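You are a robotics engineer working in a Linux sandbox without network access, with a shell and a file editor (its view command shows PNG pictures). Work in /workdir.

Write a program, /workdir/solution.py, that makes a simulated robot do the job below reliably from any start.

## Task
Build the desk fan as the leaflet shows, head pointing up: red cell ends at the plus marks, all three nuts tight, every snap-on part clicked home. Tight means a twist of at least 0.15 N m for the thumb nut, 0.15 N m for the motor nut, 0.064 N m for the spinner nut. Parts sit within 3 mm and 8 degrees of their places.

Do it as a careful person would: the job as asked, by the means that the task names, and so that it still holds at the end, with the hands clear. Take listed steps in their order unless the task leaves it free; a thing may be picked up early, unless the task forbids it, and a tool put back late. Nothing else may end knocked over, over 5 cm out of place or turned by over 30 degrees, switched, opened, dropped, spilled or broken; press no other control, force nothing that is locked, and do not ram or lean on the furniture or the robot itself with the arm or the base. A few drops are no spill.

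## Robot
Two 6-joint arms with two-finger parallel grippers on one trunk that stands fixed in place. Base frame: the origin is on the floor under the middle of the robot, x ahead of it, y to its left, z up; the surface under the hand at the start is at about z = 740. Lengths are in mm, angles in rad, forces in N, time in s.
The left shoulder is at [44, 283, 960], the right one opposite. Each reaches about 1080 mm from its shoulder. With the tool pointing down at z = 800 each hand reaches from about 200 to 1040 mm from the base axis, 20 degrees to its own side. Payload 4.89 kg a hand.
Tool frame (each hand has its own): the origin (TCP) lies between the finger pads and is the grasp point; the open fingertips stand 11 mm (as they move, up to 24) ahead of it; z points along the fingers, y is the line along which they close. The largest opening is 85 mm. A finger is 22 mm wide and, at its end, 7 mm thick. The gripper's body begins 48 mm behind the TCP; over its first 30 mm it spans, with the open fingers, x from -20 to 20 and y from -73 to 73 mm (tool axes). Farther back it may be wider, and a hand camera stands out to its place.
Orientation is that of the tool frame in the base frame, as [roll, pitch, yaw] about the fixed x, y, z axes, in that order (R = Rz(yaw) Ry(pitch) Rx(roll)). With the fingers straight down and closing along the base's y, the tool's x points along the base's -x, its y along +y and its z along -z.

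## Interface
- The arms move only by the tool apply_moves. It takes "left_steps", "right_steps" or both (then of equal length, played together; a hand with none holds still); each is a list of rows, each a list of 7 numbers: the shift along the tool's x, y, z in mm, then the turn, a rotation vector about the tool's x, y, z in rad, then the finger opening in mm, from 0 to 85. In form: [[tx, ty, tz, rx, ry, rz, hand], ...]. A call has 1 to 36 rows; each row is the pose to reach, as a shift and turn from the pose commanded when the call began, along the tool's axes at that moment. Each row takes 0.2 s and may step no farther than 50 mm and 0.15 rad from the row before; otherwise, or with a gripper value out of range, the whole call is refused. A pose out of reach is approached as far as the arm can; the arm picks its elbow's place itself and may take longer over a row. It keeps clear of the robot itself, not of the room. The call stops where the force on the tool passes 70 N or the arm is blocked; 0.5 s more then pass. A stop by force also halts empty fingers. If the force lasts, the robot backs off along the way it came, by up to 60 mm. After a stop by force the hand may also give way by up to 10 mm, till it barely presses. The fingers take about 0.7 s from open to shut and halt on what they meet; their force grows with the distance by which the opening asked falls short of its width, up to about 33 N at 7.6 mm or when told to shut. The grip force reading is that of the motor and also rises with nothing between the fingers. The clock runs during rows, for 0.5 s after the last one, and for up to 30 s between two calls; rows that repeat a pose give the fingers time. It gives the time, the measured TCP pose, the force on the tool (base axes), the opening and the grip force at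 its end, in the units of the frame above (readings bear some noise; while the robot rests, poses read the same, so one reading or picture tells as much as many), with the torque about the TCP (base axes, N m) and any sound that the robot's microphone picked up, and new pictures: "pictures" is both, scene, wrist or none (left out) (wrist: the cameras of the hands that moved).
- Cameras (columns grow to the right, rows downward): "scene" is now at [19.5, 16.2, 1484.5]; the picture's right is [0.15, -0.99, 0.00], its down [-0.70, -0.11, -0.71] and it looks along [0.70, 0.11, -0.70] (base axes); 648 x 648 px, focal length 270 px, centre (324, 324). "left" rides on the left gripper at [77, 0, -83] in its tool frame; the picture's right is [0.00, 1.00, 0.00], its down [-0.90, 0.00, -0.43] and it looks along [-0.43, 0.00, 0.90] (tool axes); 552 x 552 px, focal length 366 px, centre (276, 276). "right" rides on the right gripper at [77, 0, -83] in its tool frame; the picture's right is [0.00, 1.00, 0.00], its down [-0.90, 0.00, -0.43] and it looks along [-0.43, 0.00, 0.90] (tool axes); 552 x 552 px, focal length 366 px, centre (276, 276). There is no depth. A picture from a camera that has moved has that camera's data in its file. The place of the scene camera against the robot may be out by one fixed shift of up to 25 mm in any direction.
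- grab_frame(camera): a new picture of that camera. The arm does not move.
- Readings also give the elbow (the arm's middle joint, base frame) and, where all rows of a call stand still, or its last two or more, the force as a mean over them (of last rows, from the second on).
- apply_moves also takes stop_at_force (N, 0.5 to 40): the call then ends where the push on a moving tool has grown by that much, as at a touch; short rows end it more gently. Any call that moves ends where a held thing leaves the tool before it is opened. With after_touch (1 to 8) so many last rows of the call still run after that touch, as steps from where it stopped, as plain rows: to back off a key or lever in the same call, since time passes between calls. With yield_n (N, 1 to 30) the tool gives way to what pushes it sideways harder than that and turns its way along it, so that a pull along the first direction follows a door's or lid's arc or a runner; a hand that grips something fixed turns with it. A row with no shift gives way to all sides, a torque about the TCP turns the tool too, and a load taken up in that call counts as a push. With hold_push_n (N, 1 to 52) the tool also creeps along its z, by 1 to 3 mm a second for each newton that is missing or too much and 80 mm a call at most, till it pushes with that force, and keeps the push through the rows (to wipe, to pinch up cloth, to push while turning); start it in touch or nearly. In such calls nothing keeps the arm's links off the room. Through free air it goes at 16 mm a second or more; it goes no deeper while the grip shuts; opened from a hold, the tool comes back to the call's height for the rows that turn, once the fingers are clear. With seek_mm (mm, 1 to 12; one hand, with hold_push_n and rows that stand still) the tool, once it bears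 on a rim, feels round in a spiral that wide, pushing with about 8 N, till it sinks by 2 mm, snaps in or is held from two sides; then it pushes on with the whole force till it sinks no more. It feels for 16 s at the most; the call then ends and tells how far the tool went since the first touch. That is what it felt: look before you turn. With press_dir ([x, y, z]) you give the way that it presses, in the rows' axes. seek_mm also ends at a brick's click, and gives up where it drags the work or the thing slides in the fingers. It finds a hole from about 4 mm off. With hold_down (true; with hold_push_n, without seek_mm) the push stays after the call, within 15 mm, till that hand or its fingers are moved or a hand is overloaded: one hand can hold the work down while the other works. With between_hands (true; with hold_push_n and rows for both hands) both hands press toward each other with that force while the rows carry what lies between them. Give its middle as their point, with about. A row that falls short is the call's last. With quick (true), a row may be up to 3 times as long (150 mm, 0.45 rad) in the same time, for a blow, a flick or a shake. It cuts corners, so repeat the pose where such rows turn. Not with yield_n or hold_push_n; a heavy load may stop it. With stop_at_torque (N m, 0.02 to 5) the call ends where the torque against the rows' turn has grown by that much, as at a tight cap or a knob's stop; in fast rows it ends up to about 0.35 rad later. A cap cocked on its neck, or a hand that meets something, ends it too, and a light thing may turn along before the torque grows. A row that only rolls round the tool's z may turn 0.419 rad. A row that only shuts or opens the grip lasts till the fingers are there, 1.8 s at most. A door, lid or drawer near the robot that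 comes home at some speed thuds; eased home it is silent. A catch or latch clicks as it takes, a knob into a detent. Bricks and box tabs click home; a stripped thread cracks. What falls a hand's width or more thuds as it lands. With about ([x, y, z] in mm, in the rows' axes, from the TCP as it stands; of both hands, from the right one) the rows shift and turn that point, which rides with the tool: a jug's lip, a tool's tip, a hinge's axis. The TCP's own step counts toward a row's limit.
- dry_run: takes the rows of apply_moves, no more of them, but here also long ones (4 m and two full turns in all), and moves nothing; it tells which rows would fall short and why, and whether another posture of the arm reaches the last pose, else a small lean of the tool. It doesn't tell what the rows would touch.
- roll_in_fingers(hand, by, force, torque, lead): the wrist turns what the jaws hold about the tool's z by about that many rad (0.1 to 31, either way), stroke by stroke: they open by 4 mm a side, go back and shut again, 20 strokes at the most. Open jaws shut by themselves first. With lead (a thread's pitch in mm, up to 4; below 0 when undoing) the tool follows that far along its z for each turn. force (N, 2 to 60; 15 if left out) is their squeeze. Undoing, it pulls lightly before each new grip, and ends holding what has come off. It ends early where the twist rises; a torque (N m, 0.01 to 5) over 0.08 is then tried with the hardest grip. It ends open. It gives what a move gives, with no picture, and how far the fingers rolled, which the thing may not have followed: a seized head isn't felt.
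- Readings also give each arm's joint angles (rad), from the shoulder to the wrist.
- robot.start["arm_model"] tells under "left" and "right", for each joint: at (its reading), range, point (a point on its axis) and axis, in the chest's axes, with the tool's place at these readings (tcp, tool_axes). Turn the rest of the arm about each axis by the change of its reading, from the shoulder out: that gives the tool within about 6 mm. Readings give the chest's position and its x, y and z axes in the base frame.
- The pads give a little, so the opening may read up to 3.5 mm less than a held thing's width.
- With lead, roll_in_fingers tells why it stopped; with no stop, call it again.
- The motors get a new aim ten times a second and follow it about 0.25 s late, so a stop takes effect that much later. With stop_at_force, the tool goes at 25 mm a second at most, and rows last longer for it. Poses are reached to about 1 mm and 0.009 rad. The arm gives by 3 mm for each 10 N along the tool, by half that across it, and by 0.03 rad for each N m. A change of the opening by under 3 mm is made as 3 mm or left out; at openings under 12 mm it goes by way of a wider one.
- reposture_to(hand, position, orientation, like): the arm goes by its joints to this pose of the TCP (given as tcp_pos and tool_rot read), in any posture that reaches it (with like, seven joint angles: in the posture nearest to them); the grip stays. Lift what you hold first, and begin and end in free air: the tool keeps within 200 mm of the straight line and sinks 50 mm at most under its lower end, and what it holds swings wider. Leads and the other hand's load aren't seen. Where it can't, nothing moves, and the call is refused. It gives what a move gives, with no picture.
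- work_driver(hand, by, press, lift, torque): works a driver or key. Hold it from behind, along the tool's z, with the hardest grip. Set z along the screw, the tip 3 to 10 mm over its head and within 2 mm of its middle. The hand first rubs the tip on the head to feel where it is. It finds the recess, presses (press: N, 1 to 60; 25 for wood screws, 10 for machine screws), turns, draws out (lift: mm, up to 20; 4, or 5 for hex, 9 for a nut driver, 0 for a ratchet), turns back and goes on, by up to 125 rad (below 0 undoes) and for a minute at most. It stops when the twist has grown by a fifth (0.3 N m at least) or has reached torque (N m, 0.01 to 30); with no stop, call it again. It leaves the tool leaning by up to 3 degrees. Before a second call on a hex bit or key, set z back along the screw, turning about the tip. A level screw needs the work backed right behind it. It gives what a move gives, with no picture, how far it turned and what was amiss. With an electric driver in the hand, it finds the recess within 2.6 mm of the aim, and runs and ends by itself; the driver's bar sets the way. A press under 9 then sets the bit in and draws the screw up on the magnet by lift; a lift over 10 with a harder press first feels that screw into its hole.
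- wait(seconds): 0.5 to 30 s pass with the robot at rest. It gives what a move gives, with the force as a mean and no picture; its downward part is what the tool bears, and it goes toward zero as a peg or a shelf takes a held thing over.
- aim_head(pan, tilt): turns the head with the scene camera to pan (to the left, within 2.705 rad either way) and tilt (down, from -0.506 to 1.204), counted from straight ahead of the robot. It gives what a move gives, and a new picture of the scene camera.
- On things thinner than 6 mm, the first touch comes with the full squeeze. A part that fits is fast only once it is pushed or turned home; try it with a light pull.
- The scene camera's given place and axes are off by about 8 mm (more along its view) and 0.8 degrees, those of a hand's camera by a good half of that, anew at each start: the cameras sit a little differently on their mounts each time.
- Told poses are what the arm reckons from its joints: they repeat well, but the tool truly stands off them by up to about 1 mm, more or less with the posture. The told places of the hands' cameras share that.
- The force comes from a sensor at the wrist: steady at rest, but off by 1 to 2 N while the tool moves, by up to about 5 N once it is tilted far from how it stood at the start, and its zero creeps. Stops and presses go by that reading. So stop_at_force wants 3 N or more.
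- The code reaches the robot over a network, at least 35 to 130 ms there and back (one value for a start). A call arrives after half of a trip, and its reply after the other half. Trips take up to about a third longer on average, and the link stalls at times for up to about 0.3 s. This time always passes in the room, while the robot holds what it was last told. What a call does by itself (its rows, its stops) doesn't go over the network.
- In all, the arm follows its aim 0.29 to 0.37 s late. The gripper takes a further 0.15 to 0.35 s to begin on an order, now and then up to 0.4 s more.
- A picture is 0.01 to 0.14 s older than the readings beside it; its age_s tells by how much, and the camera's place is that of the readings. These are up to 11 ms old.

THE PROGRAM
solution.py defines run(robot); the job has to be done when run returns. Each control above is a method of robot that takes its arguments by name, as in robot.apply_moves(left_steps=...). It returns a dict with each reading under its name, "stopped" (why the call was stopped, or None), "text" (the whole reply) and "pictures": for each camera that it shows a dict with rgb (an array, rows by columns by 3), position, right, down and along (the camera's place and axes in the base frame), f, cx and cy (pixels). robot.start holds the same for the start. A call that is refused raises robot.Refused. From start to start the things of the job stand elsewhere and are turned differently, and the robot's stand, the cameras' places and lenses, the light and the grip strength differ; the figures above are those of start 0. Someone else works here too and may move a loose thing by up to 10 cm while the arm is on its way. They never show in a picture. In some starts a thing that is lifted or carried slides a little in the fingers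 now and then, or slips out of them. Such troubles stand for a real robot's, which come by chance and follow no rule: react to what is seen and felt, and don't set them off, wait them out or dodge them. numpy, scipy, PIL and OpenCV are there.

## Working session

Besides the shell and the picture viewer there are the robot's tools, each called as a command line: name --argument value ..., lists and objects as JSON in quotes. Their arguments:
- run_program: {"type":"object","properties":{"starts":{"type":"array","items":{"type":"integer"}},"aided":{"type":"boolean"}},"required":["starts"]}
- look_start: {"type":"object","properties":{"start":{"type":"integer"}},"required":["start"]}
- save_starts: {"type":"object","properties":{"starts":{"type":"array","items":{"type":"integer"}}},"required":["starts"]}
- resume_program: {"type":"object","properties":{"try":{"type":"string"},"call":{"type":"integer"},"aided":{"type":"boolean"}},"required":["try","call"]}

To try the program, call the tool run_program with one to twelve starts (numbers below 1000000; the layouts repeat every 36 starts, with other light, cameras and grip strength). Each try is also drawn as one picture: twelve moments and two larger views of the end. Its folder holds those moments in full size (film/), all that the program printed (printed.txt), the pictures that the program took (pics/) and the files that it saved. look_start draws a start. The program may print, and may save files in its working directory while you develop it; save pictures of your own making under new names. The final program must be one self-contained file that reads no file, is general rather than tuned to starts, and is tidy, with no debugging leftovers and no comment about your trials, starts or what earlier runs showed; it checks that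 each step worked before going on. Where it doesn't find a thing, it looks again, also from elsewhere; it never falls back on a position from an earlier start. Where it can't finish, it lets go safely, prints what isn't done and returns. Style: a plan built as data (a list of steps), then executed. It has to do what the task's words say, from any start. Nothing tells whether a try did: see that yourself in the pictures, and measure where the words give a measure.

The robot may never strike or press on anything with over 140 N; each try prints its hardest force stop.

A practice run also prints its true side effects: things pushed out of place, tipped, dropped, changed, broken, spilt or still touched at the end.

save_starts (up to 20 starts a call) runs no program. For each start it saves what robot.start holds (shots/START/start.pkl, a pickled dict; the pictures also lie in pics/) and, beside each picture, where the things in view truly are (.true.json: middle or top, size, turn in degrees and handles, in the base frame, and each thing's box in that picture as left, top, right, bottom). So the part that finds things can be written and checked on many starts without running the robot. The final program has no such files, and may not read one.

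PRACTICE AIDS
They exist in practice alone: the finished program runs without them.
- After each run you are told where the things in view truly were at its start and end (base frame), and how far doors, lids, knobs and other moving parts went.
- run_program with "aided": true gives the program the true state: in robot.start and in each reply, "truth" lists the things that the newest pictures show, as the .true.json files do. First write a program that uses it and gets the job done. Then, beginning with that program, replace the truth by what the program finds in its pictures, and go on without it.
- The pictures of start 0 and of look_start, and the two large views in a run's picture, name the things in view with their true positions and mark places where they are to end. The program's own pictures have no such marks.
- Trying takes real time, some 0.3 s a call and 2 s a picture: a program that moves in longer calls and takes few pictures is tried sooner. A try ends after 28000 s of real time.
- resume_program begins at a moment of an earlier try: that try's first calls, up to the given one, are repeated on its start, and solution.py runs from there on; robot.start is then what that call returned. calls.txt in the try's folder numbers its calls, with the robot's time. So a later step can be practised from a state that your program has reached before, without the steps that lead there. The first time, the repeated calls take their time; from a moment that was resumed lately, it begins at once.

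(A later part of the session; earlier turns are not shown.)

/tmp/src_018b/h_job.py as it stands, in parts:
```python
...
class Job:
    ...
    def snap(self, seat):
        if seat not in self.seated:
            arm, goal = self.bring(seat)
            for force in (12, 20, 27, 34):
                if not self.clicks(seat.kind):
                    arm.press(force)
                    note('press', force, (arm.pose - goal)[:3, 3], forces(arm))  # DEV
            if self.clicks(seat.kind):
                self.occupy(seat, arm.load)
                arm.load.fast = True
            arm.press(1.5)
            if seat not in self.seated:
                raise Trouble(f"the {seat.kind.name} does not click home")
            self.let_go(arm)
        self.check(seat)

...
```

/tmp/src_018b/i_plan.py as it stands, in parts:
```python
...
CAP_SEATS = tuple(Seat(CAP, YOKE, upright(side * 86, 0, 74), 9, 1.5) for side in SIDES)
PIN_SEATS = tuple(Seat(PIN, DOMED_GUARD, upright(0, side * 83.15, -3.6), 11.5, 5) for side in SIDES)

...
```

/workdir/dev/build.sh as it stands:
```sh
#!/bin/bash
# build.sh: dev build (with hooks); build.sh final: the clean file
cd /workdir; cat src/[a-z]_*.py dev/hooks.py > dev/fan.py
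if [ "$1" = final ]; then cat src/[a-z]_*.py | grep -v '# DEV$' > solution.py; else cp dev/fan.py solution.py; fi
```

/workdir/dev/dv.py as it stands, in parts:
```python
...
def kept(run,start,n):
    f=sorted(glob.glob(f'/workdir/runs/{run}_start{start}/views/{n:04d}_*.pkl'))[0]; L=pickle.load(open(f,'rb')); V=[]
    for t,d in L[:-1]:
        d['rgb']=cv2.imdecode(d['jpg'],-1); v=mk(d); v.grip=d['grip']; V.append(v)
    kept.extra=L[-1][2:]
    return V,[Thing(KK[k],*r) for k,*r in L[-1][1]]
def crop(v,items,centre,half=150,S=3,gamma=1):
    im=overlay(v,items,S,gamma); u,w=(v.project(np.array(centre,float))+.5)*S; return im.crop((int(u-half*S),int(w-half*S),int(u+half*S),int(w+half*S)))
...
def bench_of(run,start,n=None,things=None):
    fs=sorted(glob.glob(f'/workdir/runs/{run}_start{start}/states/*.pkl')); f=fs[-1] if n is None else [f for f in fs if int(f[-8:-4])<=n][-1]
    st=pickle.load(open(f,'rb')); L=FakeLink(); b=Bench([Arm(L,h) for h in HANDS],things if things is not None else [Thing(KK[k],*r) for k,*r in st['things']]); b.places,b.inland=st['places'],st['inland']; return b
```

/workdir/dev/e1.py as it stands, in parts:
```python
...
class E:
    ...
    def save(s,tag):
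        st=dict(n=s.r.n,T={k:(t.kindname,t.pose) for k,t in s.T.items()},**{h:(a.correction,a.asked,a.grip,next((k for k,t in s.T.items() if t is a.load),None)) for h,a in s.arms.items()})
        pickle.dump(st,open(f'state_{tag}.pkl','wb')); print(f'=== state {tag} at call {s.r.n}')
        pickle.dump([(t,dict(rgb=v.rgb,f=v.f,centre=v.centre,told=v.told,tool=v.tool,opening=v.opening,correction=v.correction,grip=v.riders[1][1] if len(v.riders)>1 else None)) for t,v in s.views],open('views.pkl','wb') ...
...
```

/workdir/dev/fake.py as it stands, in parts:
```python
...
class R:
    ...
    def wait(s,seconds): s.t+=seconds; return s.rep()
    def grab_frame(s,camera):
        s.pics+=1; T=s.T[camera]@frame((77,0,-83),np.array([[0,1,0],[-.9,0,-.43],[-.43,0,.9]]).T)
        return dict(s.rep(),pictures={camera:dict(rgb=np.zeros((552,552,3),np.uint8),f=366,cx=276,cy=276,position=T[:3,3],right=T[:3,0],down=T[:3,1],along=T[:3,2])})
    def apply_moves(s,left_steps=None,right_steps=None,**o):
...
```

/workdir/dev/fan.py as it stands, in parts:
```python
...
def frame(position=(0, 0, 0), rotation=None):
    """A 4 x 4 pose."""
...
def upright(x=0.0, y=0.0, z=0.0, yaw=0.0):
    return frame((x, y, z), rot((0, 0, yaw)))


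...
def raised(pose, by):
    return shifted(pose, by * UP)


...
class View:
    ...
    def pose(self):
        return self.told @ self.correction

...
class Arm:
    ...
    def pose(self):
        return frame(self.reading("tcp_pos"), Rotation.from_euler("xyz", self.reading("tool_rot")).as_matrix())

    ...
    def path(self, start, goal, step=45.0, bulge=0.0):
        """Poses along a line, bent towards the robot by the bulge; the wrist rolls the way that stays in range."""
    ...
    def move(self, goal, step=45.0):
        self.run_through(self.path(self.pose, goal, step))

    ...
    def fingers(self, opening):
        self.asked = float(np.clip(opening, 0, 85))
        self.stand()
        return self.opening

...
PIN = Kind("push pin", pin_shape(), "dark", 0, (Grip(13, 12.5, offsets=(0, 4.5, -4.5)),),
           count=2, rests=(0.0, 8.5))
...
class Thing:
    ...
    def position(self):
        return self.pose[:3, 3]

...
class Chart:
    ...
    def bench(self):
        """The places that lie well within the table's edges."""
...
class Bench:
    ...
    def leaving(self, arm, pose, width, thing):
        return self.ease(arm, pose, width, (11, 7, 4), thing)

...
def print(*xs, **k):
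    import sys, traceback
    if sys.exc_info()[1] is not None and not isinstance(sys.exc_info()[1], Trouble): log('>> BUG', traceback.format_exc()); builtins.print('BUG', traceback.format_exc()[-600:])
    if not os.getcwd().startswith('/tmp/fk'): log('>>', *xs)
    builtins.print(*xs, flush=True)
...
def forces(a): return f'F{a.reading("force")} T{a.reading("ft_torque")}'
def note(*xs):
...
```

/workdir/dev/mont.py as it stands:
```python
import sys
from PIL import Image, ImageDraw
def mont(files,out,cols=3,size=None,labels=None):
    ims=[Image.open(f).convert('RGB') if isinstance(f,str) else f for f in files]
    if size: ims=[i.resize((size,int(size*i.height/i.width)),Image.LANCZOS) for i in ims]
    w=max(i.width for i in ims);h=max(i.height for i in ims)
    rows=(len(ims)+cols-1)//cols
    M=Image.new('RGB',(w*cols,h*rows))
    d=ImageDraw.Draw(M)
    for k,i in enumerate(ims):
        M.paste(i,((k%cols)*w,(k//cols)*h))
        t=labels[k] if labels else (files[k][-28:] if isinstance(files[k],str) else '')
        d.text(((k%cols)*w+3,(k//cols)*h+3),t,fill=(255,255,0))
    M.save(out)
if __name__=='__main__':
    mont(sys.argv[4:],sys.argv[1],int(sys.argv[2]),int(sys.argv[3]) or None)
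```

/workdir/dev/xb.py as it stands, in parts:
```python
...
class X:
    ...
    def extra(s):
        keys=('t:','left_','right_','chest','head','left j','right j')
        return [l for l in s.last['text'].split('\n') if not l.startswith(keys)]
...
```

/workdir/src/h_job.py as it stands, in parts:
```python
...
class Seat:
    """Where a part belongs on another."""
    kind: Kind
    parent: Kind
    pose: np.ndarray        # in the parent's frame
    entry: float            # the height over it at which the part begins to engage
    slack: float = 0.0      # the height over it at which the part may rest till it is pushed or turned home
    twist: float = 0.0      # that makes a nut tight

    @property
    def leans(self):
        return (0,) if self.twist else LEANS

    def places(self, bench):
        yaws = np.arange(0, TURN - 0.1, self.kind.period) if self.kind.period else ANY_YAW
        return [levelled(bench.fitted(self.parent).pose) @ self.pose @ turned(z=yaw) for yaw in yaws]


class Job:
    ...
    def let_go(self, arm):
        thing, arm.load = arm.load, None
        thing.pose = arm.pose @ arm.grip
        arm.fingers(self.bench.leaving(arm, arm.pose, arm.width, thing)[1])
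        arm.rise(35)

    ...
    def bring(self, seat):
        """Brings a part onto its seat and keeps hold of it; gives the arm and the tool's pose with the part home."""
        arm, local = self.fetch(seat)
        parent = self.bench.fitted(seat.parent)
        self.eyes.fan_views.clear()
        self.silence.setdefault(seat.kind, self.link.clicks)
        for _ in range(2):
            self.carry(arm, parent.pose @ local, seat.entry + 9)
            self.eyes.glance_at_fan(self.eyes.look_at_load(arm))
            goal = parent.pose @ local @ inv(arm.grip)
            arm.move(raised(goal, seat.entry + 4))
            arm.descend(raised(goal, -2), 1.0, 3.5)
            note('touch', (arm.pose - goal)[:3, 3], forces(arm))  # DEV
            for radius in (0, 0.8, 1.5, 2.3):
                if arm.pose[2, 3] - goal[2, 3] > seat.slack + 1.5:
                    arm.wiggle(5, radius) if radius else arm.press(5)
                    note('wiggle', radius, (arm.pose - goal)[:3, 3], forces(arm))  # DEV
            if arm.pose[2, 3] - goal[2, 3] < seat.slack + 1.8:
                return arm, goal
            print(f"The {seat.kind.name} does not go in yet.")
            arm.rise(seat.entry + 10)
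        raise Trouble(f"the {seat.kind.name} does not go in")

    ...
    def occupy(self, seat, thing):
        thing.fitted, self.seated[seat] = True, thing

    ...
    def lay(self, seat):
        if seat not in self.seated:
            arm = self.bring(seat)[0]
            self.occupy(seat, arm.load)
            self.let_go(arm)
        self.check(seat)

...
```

View /workdir/view/a.png

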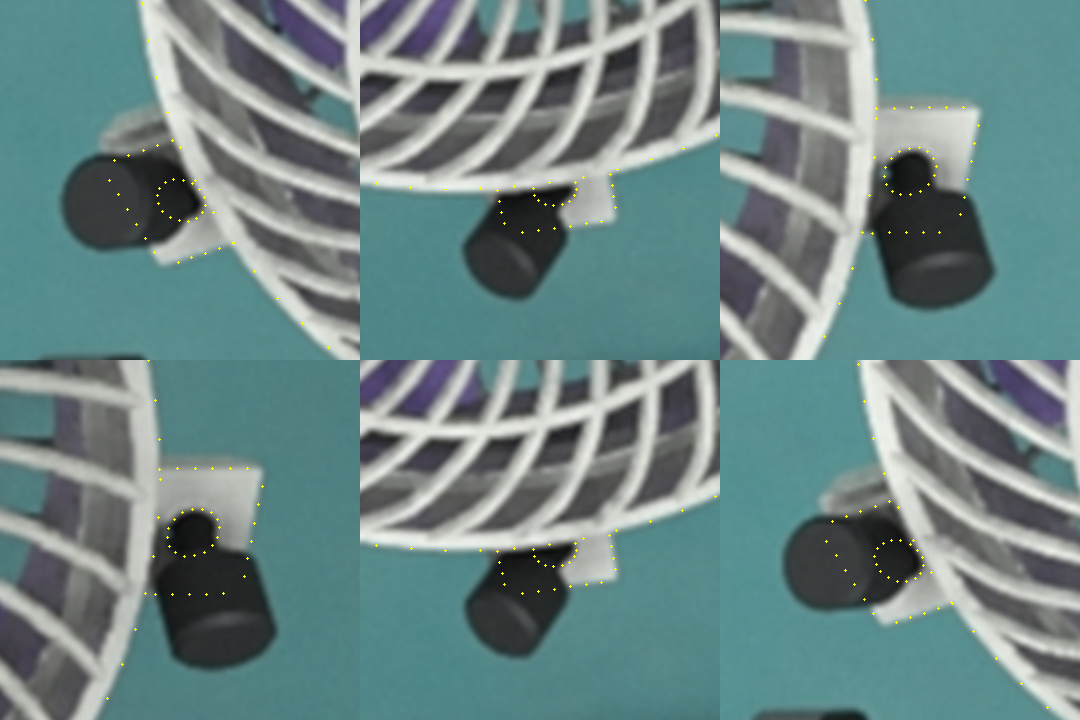

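```bash
cd /workdir && sed -n 1058,1068p runs/019_start110/calls.txt | cut -c1-200; cat > solution.py <<'EOF'
import numpy as np
from PIL import Image
def run(robot):
    r = robot.start
    def show(tag, r):
        print(tag, r['t'], r['left_tcp_pos'], r['left_force'], r['left_gripper_width'], [l for l in r['text'].splitlines() if l.startswith('heard')],
              [(t['name'], t['centre'], t['tilt']) for t in r.get('truth') or [] if 'guard' in t['name']])
    def pic(tag):
        for c in ('left',):
            q = robot.grab_frame(camera=c); Image.fromarray(q['pictures'][c]['rgb']).save(f'x_{tag}_{c}.png')
            print(tag, [(t['name'], t['centre'], t['tilt']) for t in q.get('truth') or [] if 'guard' in t['name']])
    show('start', r); pic('held')
    show('wait', robot.wait(seconds=1))
    show('open', robot.apply_moves(left_steps=[[0,0,0,0,0,0,23.8]]*2)); pic('open')
    show('rise', robot.apply_moves(left_steps=[[0,0,-12*k,0,0,0,23.8] for k in (1,2,3,3)])); pic('risen')
    show('wait', robot.wait(seconds=2)); pic('later')
EOF
```

```text
1058 2283.5 s grab_frame
1059 2286.0 s apply_moves
1060 2286.1 s grab_frame
1061 2287.5 s apply_moves
1062 2291.9 s apply_moves
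1063 2293.2 s apply_moves
1064 2294.8 s apply_moves
1065 2298.1 s apply_moves
1066 2298.2 s grab_frame
1067 2301.9 s apply_moves
1068 2302.0 s grab_frame
```

resume_program --try "019_start110" --call 1062 --aided true

```text
start 110: the program ran to its end; ended at 2300 s after 8 calls; force stops 0; side effects: none; picture: runs/020_start110/film.png
truly, at the start (base frame, mm): round fan base middle [708.0, -30.0, 772.0], turned -91.0 degrees; steel ballast middle [810.0, 146.0, 750.0], turned -106.0 degrees; long cell middle [599.0, 456.0, 749.0], turned -178.0 degrees; long cell middle [737.0, 435.0, 749.0], turned 25.0 degrees; fan yoke middle [748.0, 209.0, 781.0], turned -85.0 degrees; motor guard middle [673.0, -222.0, 769.0], turned -88.0 degrees; large motor middle [807.0, -184.0, 774.0], turned -143.0 degrees; large rotor middle [919.0, 409.0, 751.0], turned 86.0 degrees; domed guard middle [803.0, -501.0, 759.0], turned 69.0 degrees; speed board middle [883.0, -35.0, 755.0], turned -41.0 degrees; base deck middle [631.0, 169.0, 750.0], turned 87.0 degrees; speed knob middle [877.0, 247.0, 747.0], turned 19.0 degrees; thumb nut middle [583.0, 50.0, 748.0], turned -45.0 degrees; pivot cap middle [901.0, 144.0, 748.0], turned 23.0 degrees; pivot cap middle [930.0, 84.0, 748.0], turned -25.0 degrees; motor nut middle [888.0, -267.0, 749.0], turned -156.0 degrees
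truly, at the end (base frame, mm): round fan base middle [712.0, -30.0, 772.0], turned -92.0 degrees; fan yoke middle [712.0, -29.0, 823.0], turned -91.0 degrees; motor guard middle [712.0, -28.0, 845.0], turned -91.0 degrees; large rotor middle [712.0, -25.0, 864.0], turned 17.0 degrees; domed guard middle [712.0, -27.0, 889.0], turned 89.0 degrees; base deck middle [712.0, -30.0, 776.0], turned -92.0 degrees; speed knob middle [669.0, -28.0, 781.0], turned -92.0 degrees; pivot cap middle [714.0, 57.0, 864.0], turned -91.0 degrees; pivot cap middle [710.0, -115.0, 864.0], turned -91.0 degrees; motor nut middle [712.0, -28.0, 843.0], turned -169.0 degrees; spinner nut middle [713.0, -28.0, 884.0], turned 9.0 degrees; guard rivet middle [629.0, -26.0, 879.0], turned -145.0 degrees; cell holder middle [651.0, 323.0, 750.0], turned -86.0 degrees
start 2291.9 [624.3, -25.7, 900.8] [-1.0, -2.2, 1.7] 12.8 [] [('motor guard', [713.0, -28.0, 845.0], 2), ('domed guard', [711.0, -27.0, 889.0], 2)]
held [('motor guard', [713.0, -28.0, 845.0], 2), ('domed guard', [711.0, -27.0, 889.0], 2)]
wait 2293.8 [624.2, -25.8, 900.7] [-0.7, -1.1, 1.9] 12.8 [] [('motor guard', [713.0, -28.0, 845.0], 2), ('domed guard', [711.0, -27.0, 889.0], 2)]
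open 2295.3 [624.1, -25.9, 899.4] [-0.2, -0.7, -0.4] 23.7 [] [('motor guard', [712.0, -28.0, 845.0], 0), ('domed guard', [712.0, -27.0, 889.0], 0)]
open [('motor guard', [712.0, -28.0, 845.0], 0), ('domed guard', [712.0, -27.0, 889.0], 0)]
rise 2297.2 [624.1, -25.3, 936.0] [-0.3, -1.0, -1.0] 23.7 [] [('motor guard', [712.0, -28.0, 845.0], 0), ('domed guard', [712.0, -27.0, 889.0], 0)]
risen [('motor guard', [712.0, -28.0, 845.0], 0), ('domed guard', [712.0, -27.0, 889.0], 0)]
wait 2300.1 [624.1, -25.4, 935.9] [-0.4, -1.0, -1.1] 23.7 [] [('motor guard', [712.0, -28.0, 845.0], 0), ('domed guard', [712.0, -27.0, 889.0], 0)]
later [('motor guard', [712.0, -28.0, 845.0], 0), ('domed guard', [712.0, -27.0, 889.0], 0)]
```

```bash
cd /workdir; cat > solution.py <<'EOF'
import numpy as np
from PIL import Image
def run(robot):
    r = robot.start
    def show(tag, r):
        print(tag, r['t'], r['left_tcp_pos'], r['left_force'], r['left_gripper_width'], [l for l in r['text'].splitlines() if l.startswith('heard')],
              [(t['name'], t['centre'], t['tilt']) for t in r.get('truth') or [] if 'guard' in t['name']])
    def pic(tag):
        q = robot.grab_frame(camera='left'); Image.fromarray(q['pictures']['left']['rgb']).save(f'x_{tag}.png')
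    show('start', r); pic('risen')
    show('wait', robot.wait(seconds=2)); pic('later')
EOF
python3 - <<'EOF'
import sys; sys.path.insert(0,'/workdir/dev')
from dv import *
V,T=kept('019',110,1060); pose,grip=kept.extra[-1]
b=bench_of('019',110,1060,T); a=b.arms[0]; pin=[t for t in T if t.kind is PIN and math.dist(t.position[:2],(565,299))<10][0]
p=frame((624.3,-25.7,900.8),pose[:3,:3]); pin.pose=p@grip
print(b.leaving(a,p,12.8,pin))
EOF
```

```text
(inf, 16.8)
```

```bash
cd /workdir; cat > solution.py <<'EOF'
import numpy as np
from PIL import Image
def run(robot):
    r = robot.start
    def show(tag, r):
        print(tag, r['t'], r['left_tcp_pos'], r['left_force'], r['left_gripper_width'], [l for l in r['text'].splitlines() if l.startswith('heard')],
              [(t['name'], t['centre'], t['tilt']) for t in r.get('truth') or [] if 'rivet' in t['name'] and t['centre'][0] > 600 and t['centre'][1] < 100])
    def pic(tag):
        q = robot.grab_frame(camera='left'); Image.fromarray(q['pictures']['left']['rgb']).save(f'x_{tag}.png'); show(tag, dict(r, **q))
    show('start', r)
    show('open', robot.apply_moves(left_steps=[[0,0,0,0,0,0,16.8]]*2))
    show('rise', robot.apply_moves(left_steps=[[0,0,-35/3*k,0,0,0,16.8] for k in (1,2,3,3)])); pic('risen')
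    show('wait', robot.wait(seconds=2)); pic('later')
EOF
```

```text
(no output)
```

resume_program --try "019_start110" --call 1062 --aided true

```text
start 110: the program ran to its end; ended at 2298 s after 5 calls; force stops 0; side effects: df front is still touched; picture: runs/021_start110/film.png
truly, at the start (base frame, mm): round fan base middle [708.0, -30.0, 772.0], turned -91.0 degrees; steel ballast middle [810.0, 146.0, 750.0], turned -106.0 degrees; long cell middle [599.0, 456.0, 749.0], turned -178.0 degrees; long cell middle [737.0, 435.0, 749.0], turned 25.0 degrees; fan yoke middle [748.0, 209.0, 781.0], turned -85.0 degrees; motor guard middle [673.0, -222.0, 769.0], turned -88.0 degrees; large motor middle [807.0, -184.0, 774.0], turned -143.0 degrees; large rotor middle [919.0, 409.0, 751.0], turned 86.0 degrees; domed guard middle [803.0, -501.0, 759.0], turned 69.0 degrees; speed board middle [883.0, -35.0, 755.0], turned -41.0 degrees; base deck middle [631.0, 169.0, 750.0], turned 87.0 degrees; speed knob middle [877.0, 247.0, 747.0], turned 19.0 degrees; thumb nut middle [583.0, 50.0, 748.0], turned -45.0 degrees; pivot cap middle [901.0, 144.0, 748.0], turned 23.0 degrees; pivot cap middle [930.0, 84.0, 748.0], turned -25.0 degrees; motor nut middle [888.0, -267.0, 749.0], turned -156.0 degrees
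truly, at the end (base frame, mm): round fan base middle [712.0, -30.0, 772.0], turned -92.0 degrees; fan yoke middle [712.0, -29.0, 823.0], turned -91.0 degrees; motor guard middle [712.0, -28.0, 845.0], turned -91.0 degrees; large rotor middle [712.0, -25.0, 864.0], turned 17.0 degrees; domed guard middle [712.0, -29.0, 906.0], turned 88.0 degrees; base deck middle [712.0, -30.0, 776.0], turned -92.0 degrees; speed knob middle [669.0, -28.0, 781.0], turned -92.0 degrees; pivot cap middle [714.0, 57.0, 864.0], turned -91.0 degrees; pivot cap middle [710.0, -115.0, 864.0], turned -91.0 degrees; motor nut middle [712.0, -28.0, 843.0], turned -169.0 degrees; spinner nut middle [713.0, -28.0, 884.0], turned 9.0 degrees; guard rivet middle [629.0, -26.0, 912.0], turned -146.0 degrees; cell holder middle [651.0, 323.0, 750.0], turned -86.0 degrees
start 2291.9 [624.3, -25.7, 900.8] [-1.0, -2.2, 1.7] 12.8 [] [('guard rivet', [629.0, -26.0, 876.0], 1)]
open 2293.6 [624.2, -25.9, 899.5] [-0.2, -1.0, -0.3] 17.9 [] [('guard rivet', [629.0, -26.0, 879.0], 0)]
rise 2295.2 [624.1, -26.0, 934.7] [0.1, -1.2, -1.3] 17.9 [] [('guard rivet', [629.0, -26.0, 912.0], 11)]
risen 2291.9 [624.3, -25.7, 900.8] [-1.0, -2.2, 1.7] 12.8 [] [('guard rivet', [629.0, -26.0, 912.0], 11)]
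wait 2298.1 [624.1, -26.0, 934.6] [-0.2, -1.2, -1.2] 17.9 [] [('guard rivet', [629.0, -26.0, 912.0], 11)]
later 2291.9 [624.3, -25.7, 900.8] [-1.0, -2.2, 1.7] 12.8 [] [('guard rivet', [629.0, -26.0, 912.0], 11)]
```

```bash
cd /workdir && python3 -c "
from PIL import Image
a=Image.open('runs/021_start110/x_risen.png').crop((176,180,376,400)).resize((600,660),Image.LANCZOS); b=Image.open('runs/020_start110/x_open_left.png').crop((176,180,376,400)).resize((600,660),Image.LANCZOS)
m=Image.new('RGB',(1200,660)); m.paste(a,(0,0)); m.paste(b,(600,0)); m.save('view/a.png')"; grep -n -A8 "^def lug" src/b_shapes.py
```

```text
78:def lug(s, side, bottom, top):
79-    s.box(-9, 9, side * 74, side * 91, bottom, top).circle(3.42, top, 0, side * 83.15, n=16)
80-    s.line((-9, side * 91.1, top), (9, side * 91.1, top), 6)
81-    for e in SIDES:
82-        s.line((e * 9, side * 75, top), (e * 9, side * 91, top), 6)
83-
84-
85-def motor_guard_shape():
86-    s = Shape().tube(72.2, 75.1, 32.4, 58).tube(17, 19.8, 0, 24.2).tube(0, 27, 0, 3)
```

View /workdir/view/a.png

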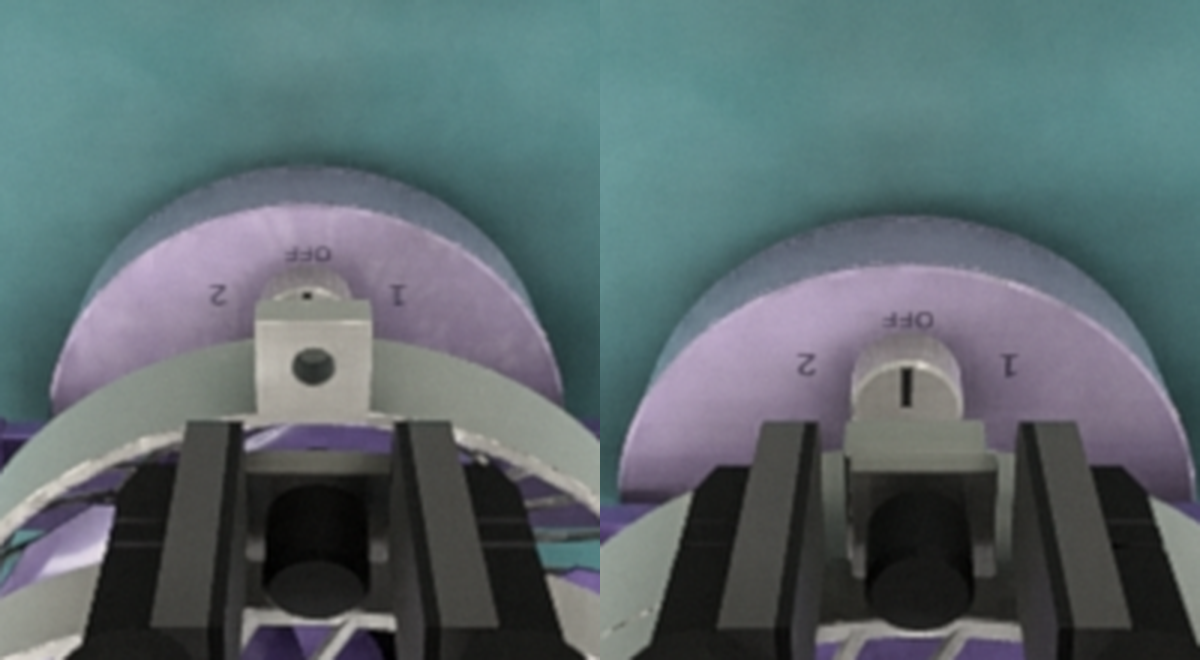

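```bash
cd /workdir && cat > /tmp/ed4.py <<'EOF'
import sys
sys.path.insert(0,'/workdir/dev'); from sub import sub
sub('src/h_job.py',
'''    twist: float = 0.0      # that makes a nut tight
''','''    twist: float = 0.0      # that makes a nut tight
    give: float = 0.0       # how far it springs down under a light touch
''',
'''        self.silence.setdefault(seat.kind, self.link.clicks)
        for _ in range(2):
''','''        self.silence.setdefault(seat.kind, self.link.clicks)
        rest = seat.slack - seat.give
        for _ in range(2):
''',
'''goal[2, 3] > seat.slack + 1.5:''','''goal[2, 3] > rest + 1.5:''',
'''goal[2, 3] < seat.slack + 1.8:''','''goal[2, 3] < rest + 1.8:''',
'''            arm = self.bring(seat)[0]
            self.occupy(seat, arm.load)
            self.let_go(arm)
''','''            arm, goal = self.bring(seat)
            if seat.give:
                arm.move(raised(arm.pose, goal[2, 3] + seat.slack - arm.pose[2, 3]))
            self.occupy(seat, arm.load)
            self.let_go(arm)
''',
'''        arm.fingers(self.bench.leaving(arm, arm.pose, arm.width, thing)[1])
''','''        note('leave', thing, self.bench.leaving(arm, arm.pose, arm.width, thing), self.bench.leaving(arm, raised(arm.pose, 2), arm.width, thing), forces(arm))  # DEV
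        arm.fingers(self.bench.leaving(arm, arm.pose, arm.width, thing)[1])
''')
sub('src/i_plan.py',
'''upright(0, side * 83.15, -3.6), 11.5, 5) for side''','''upright(0, side * 83.15, -3.6), 11.5, 2.5, give=3.2) for side''')
EOF
python3 /tmp/ed4.py; dev/build.sh; cd dev && timeout 500 python3 fake.py 0 2>&1 | grep -E "twists|built|Not done|BUG|>>|leave|wiggle" | cut -c1-170
```

```text
The fan is built.
```

```bash
cd /workdir/dev && sed -n 48,70p fake.py
```

```text
def init(s,r):
    global JOB; JOB=s; _i(s,r)
Job.__init__=init
_n=fan.note; fan.note=lambda *x: _n(*x) if x[0] in ('set down','presser') or (x[0]=='take' and (V or float(x[3].split()[3])>5)) else None
V=len(sys.argv)==2
if not V: fan.checkpoint=lambda *a:None
for N in map(int,sys.argv[1:]):
    t0=time.process_time(); DEVS['n']=0; r=R(); print('#### start',N); run(r); print(f't {r.t:.0f} calls {DEVS["n"]} pics {r.pics} cpu {time.process_time()-t0:.0f}')
```

```bash
cd /workdir && dev/build.sh && cp -r src /tmp/src_022
```

```text
(no output)
```

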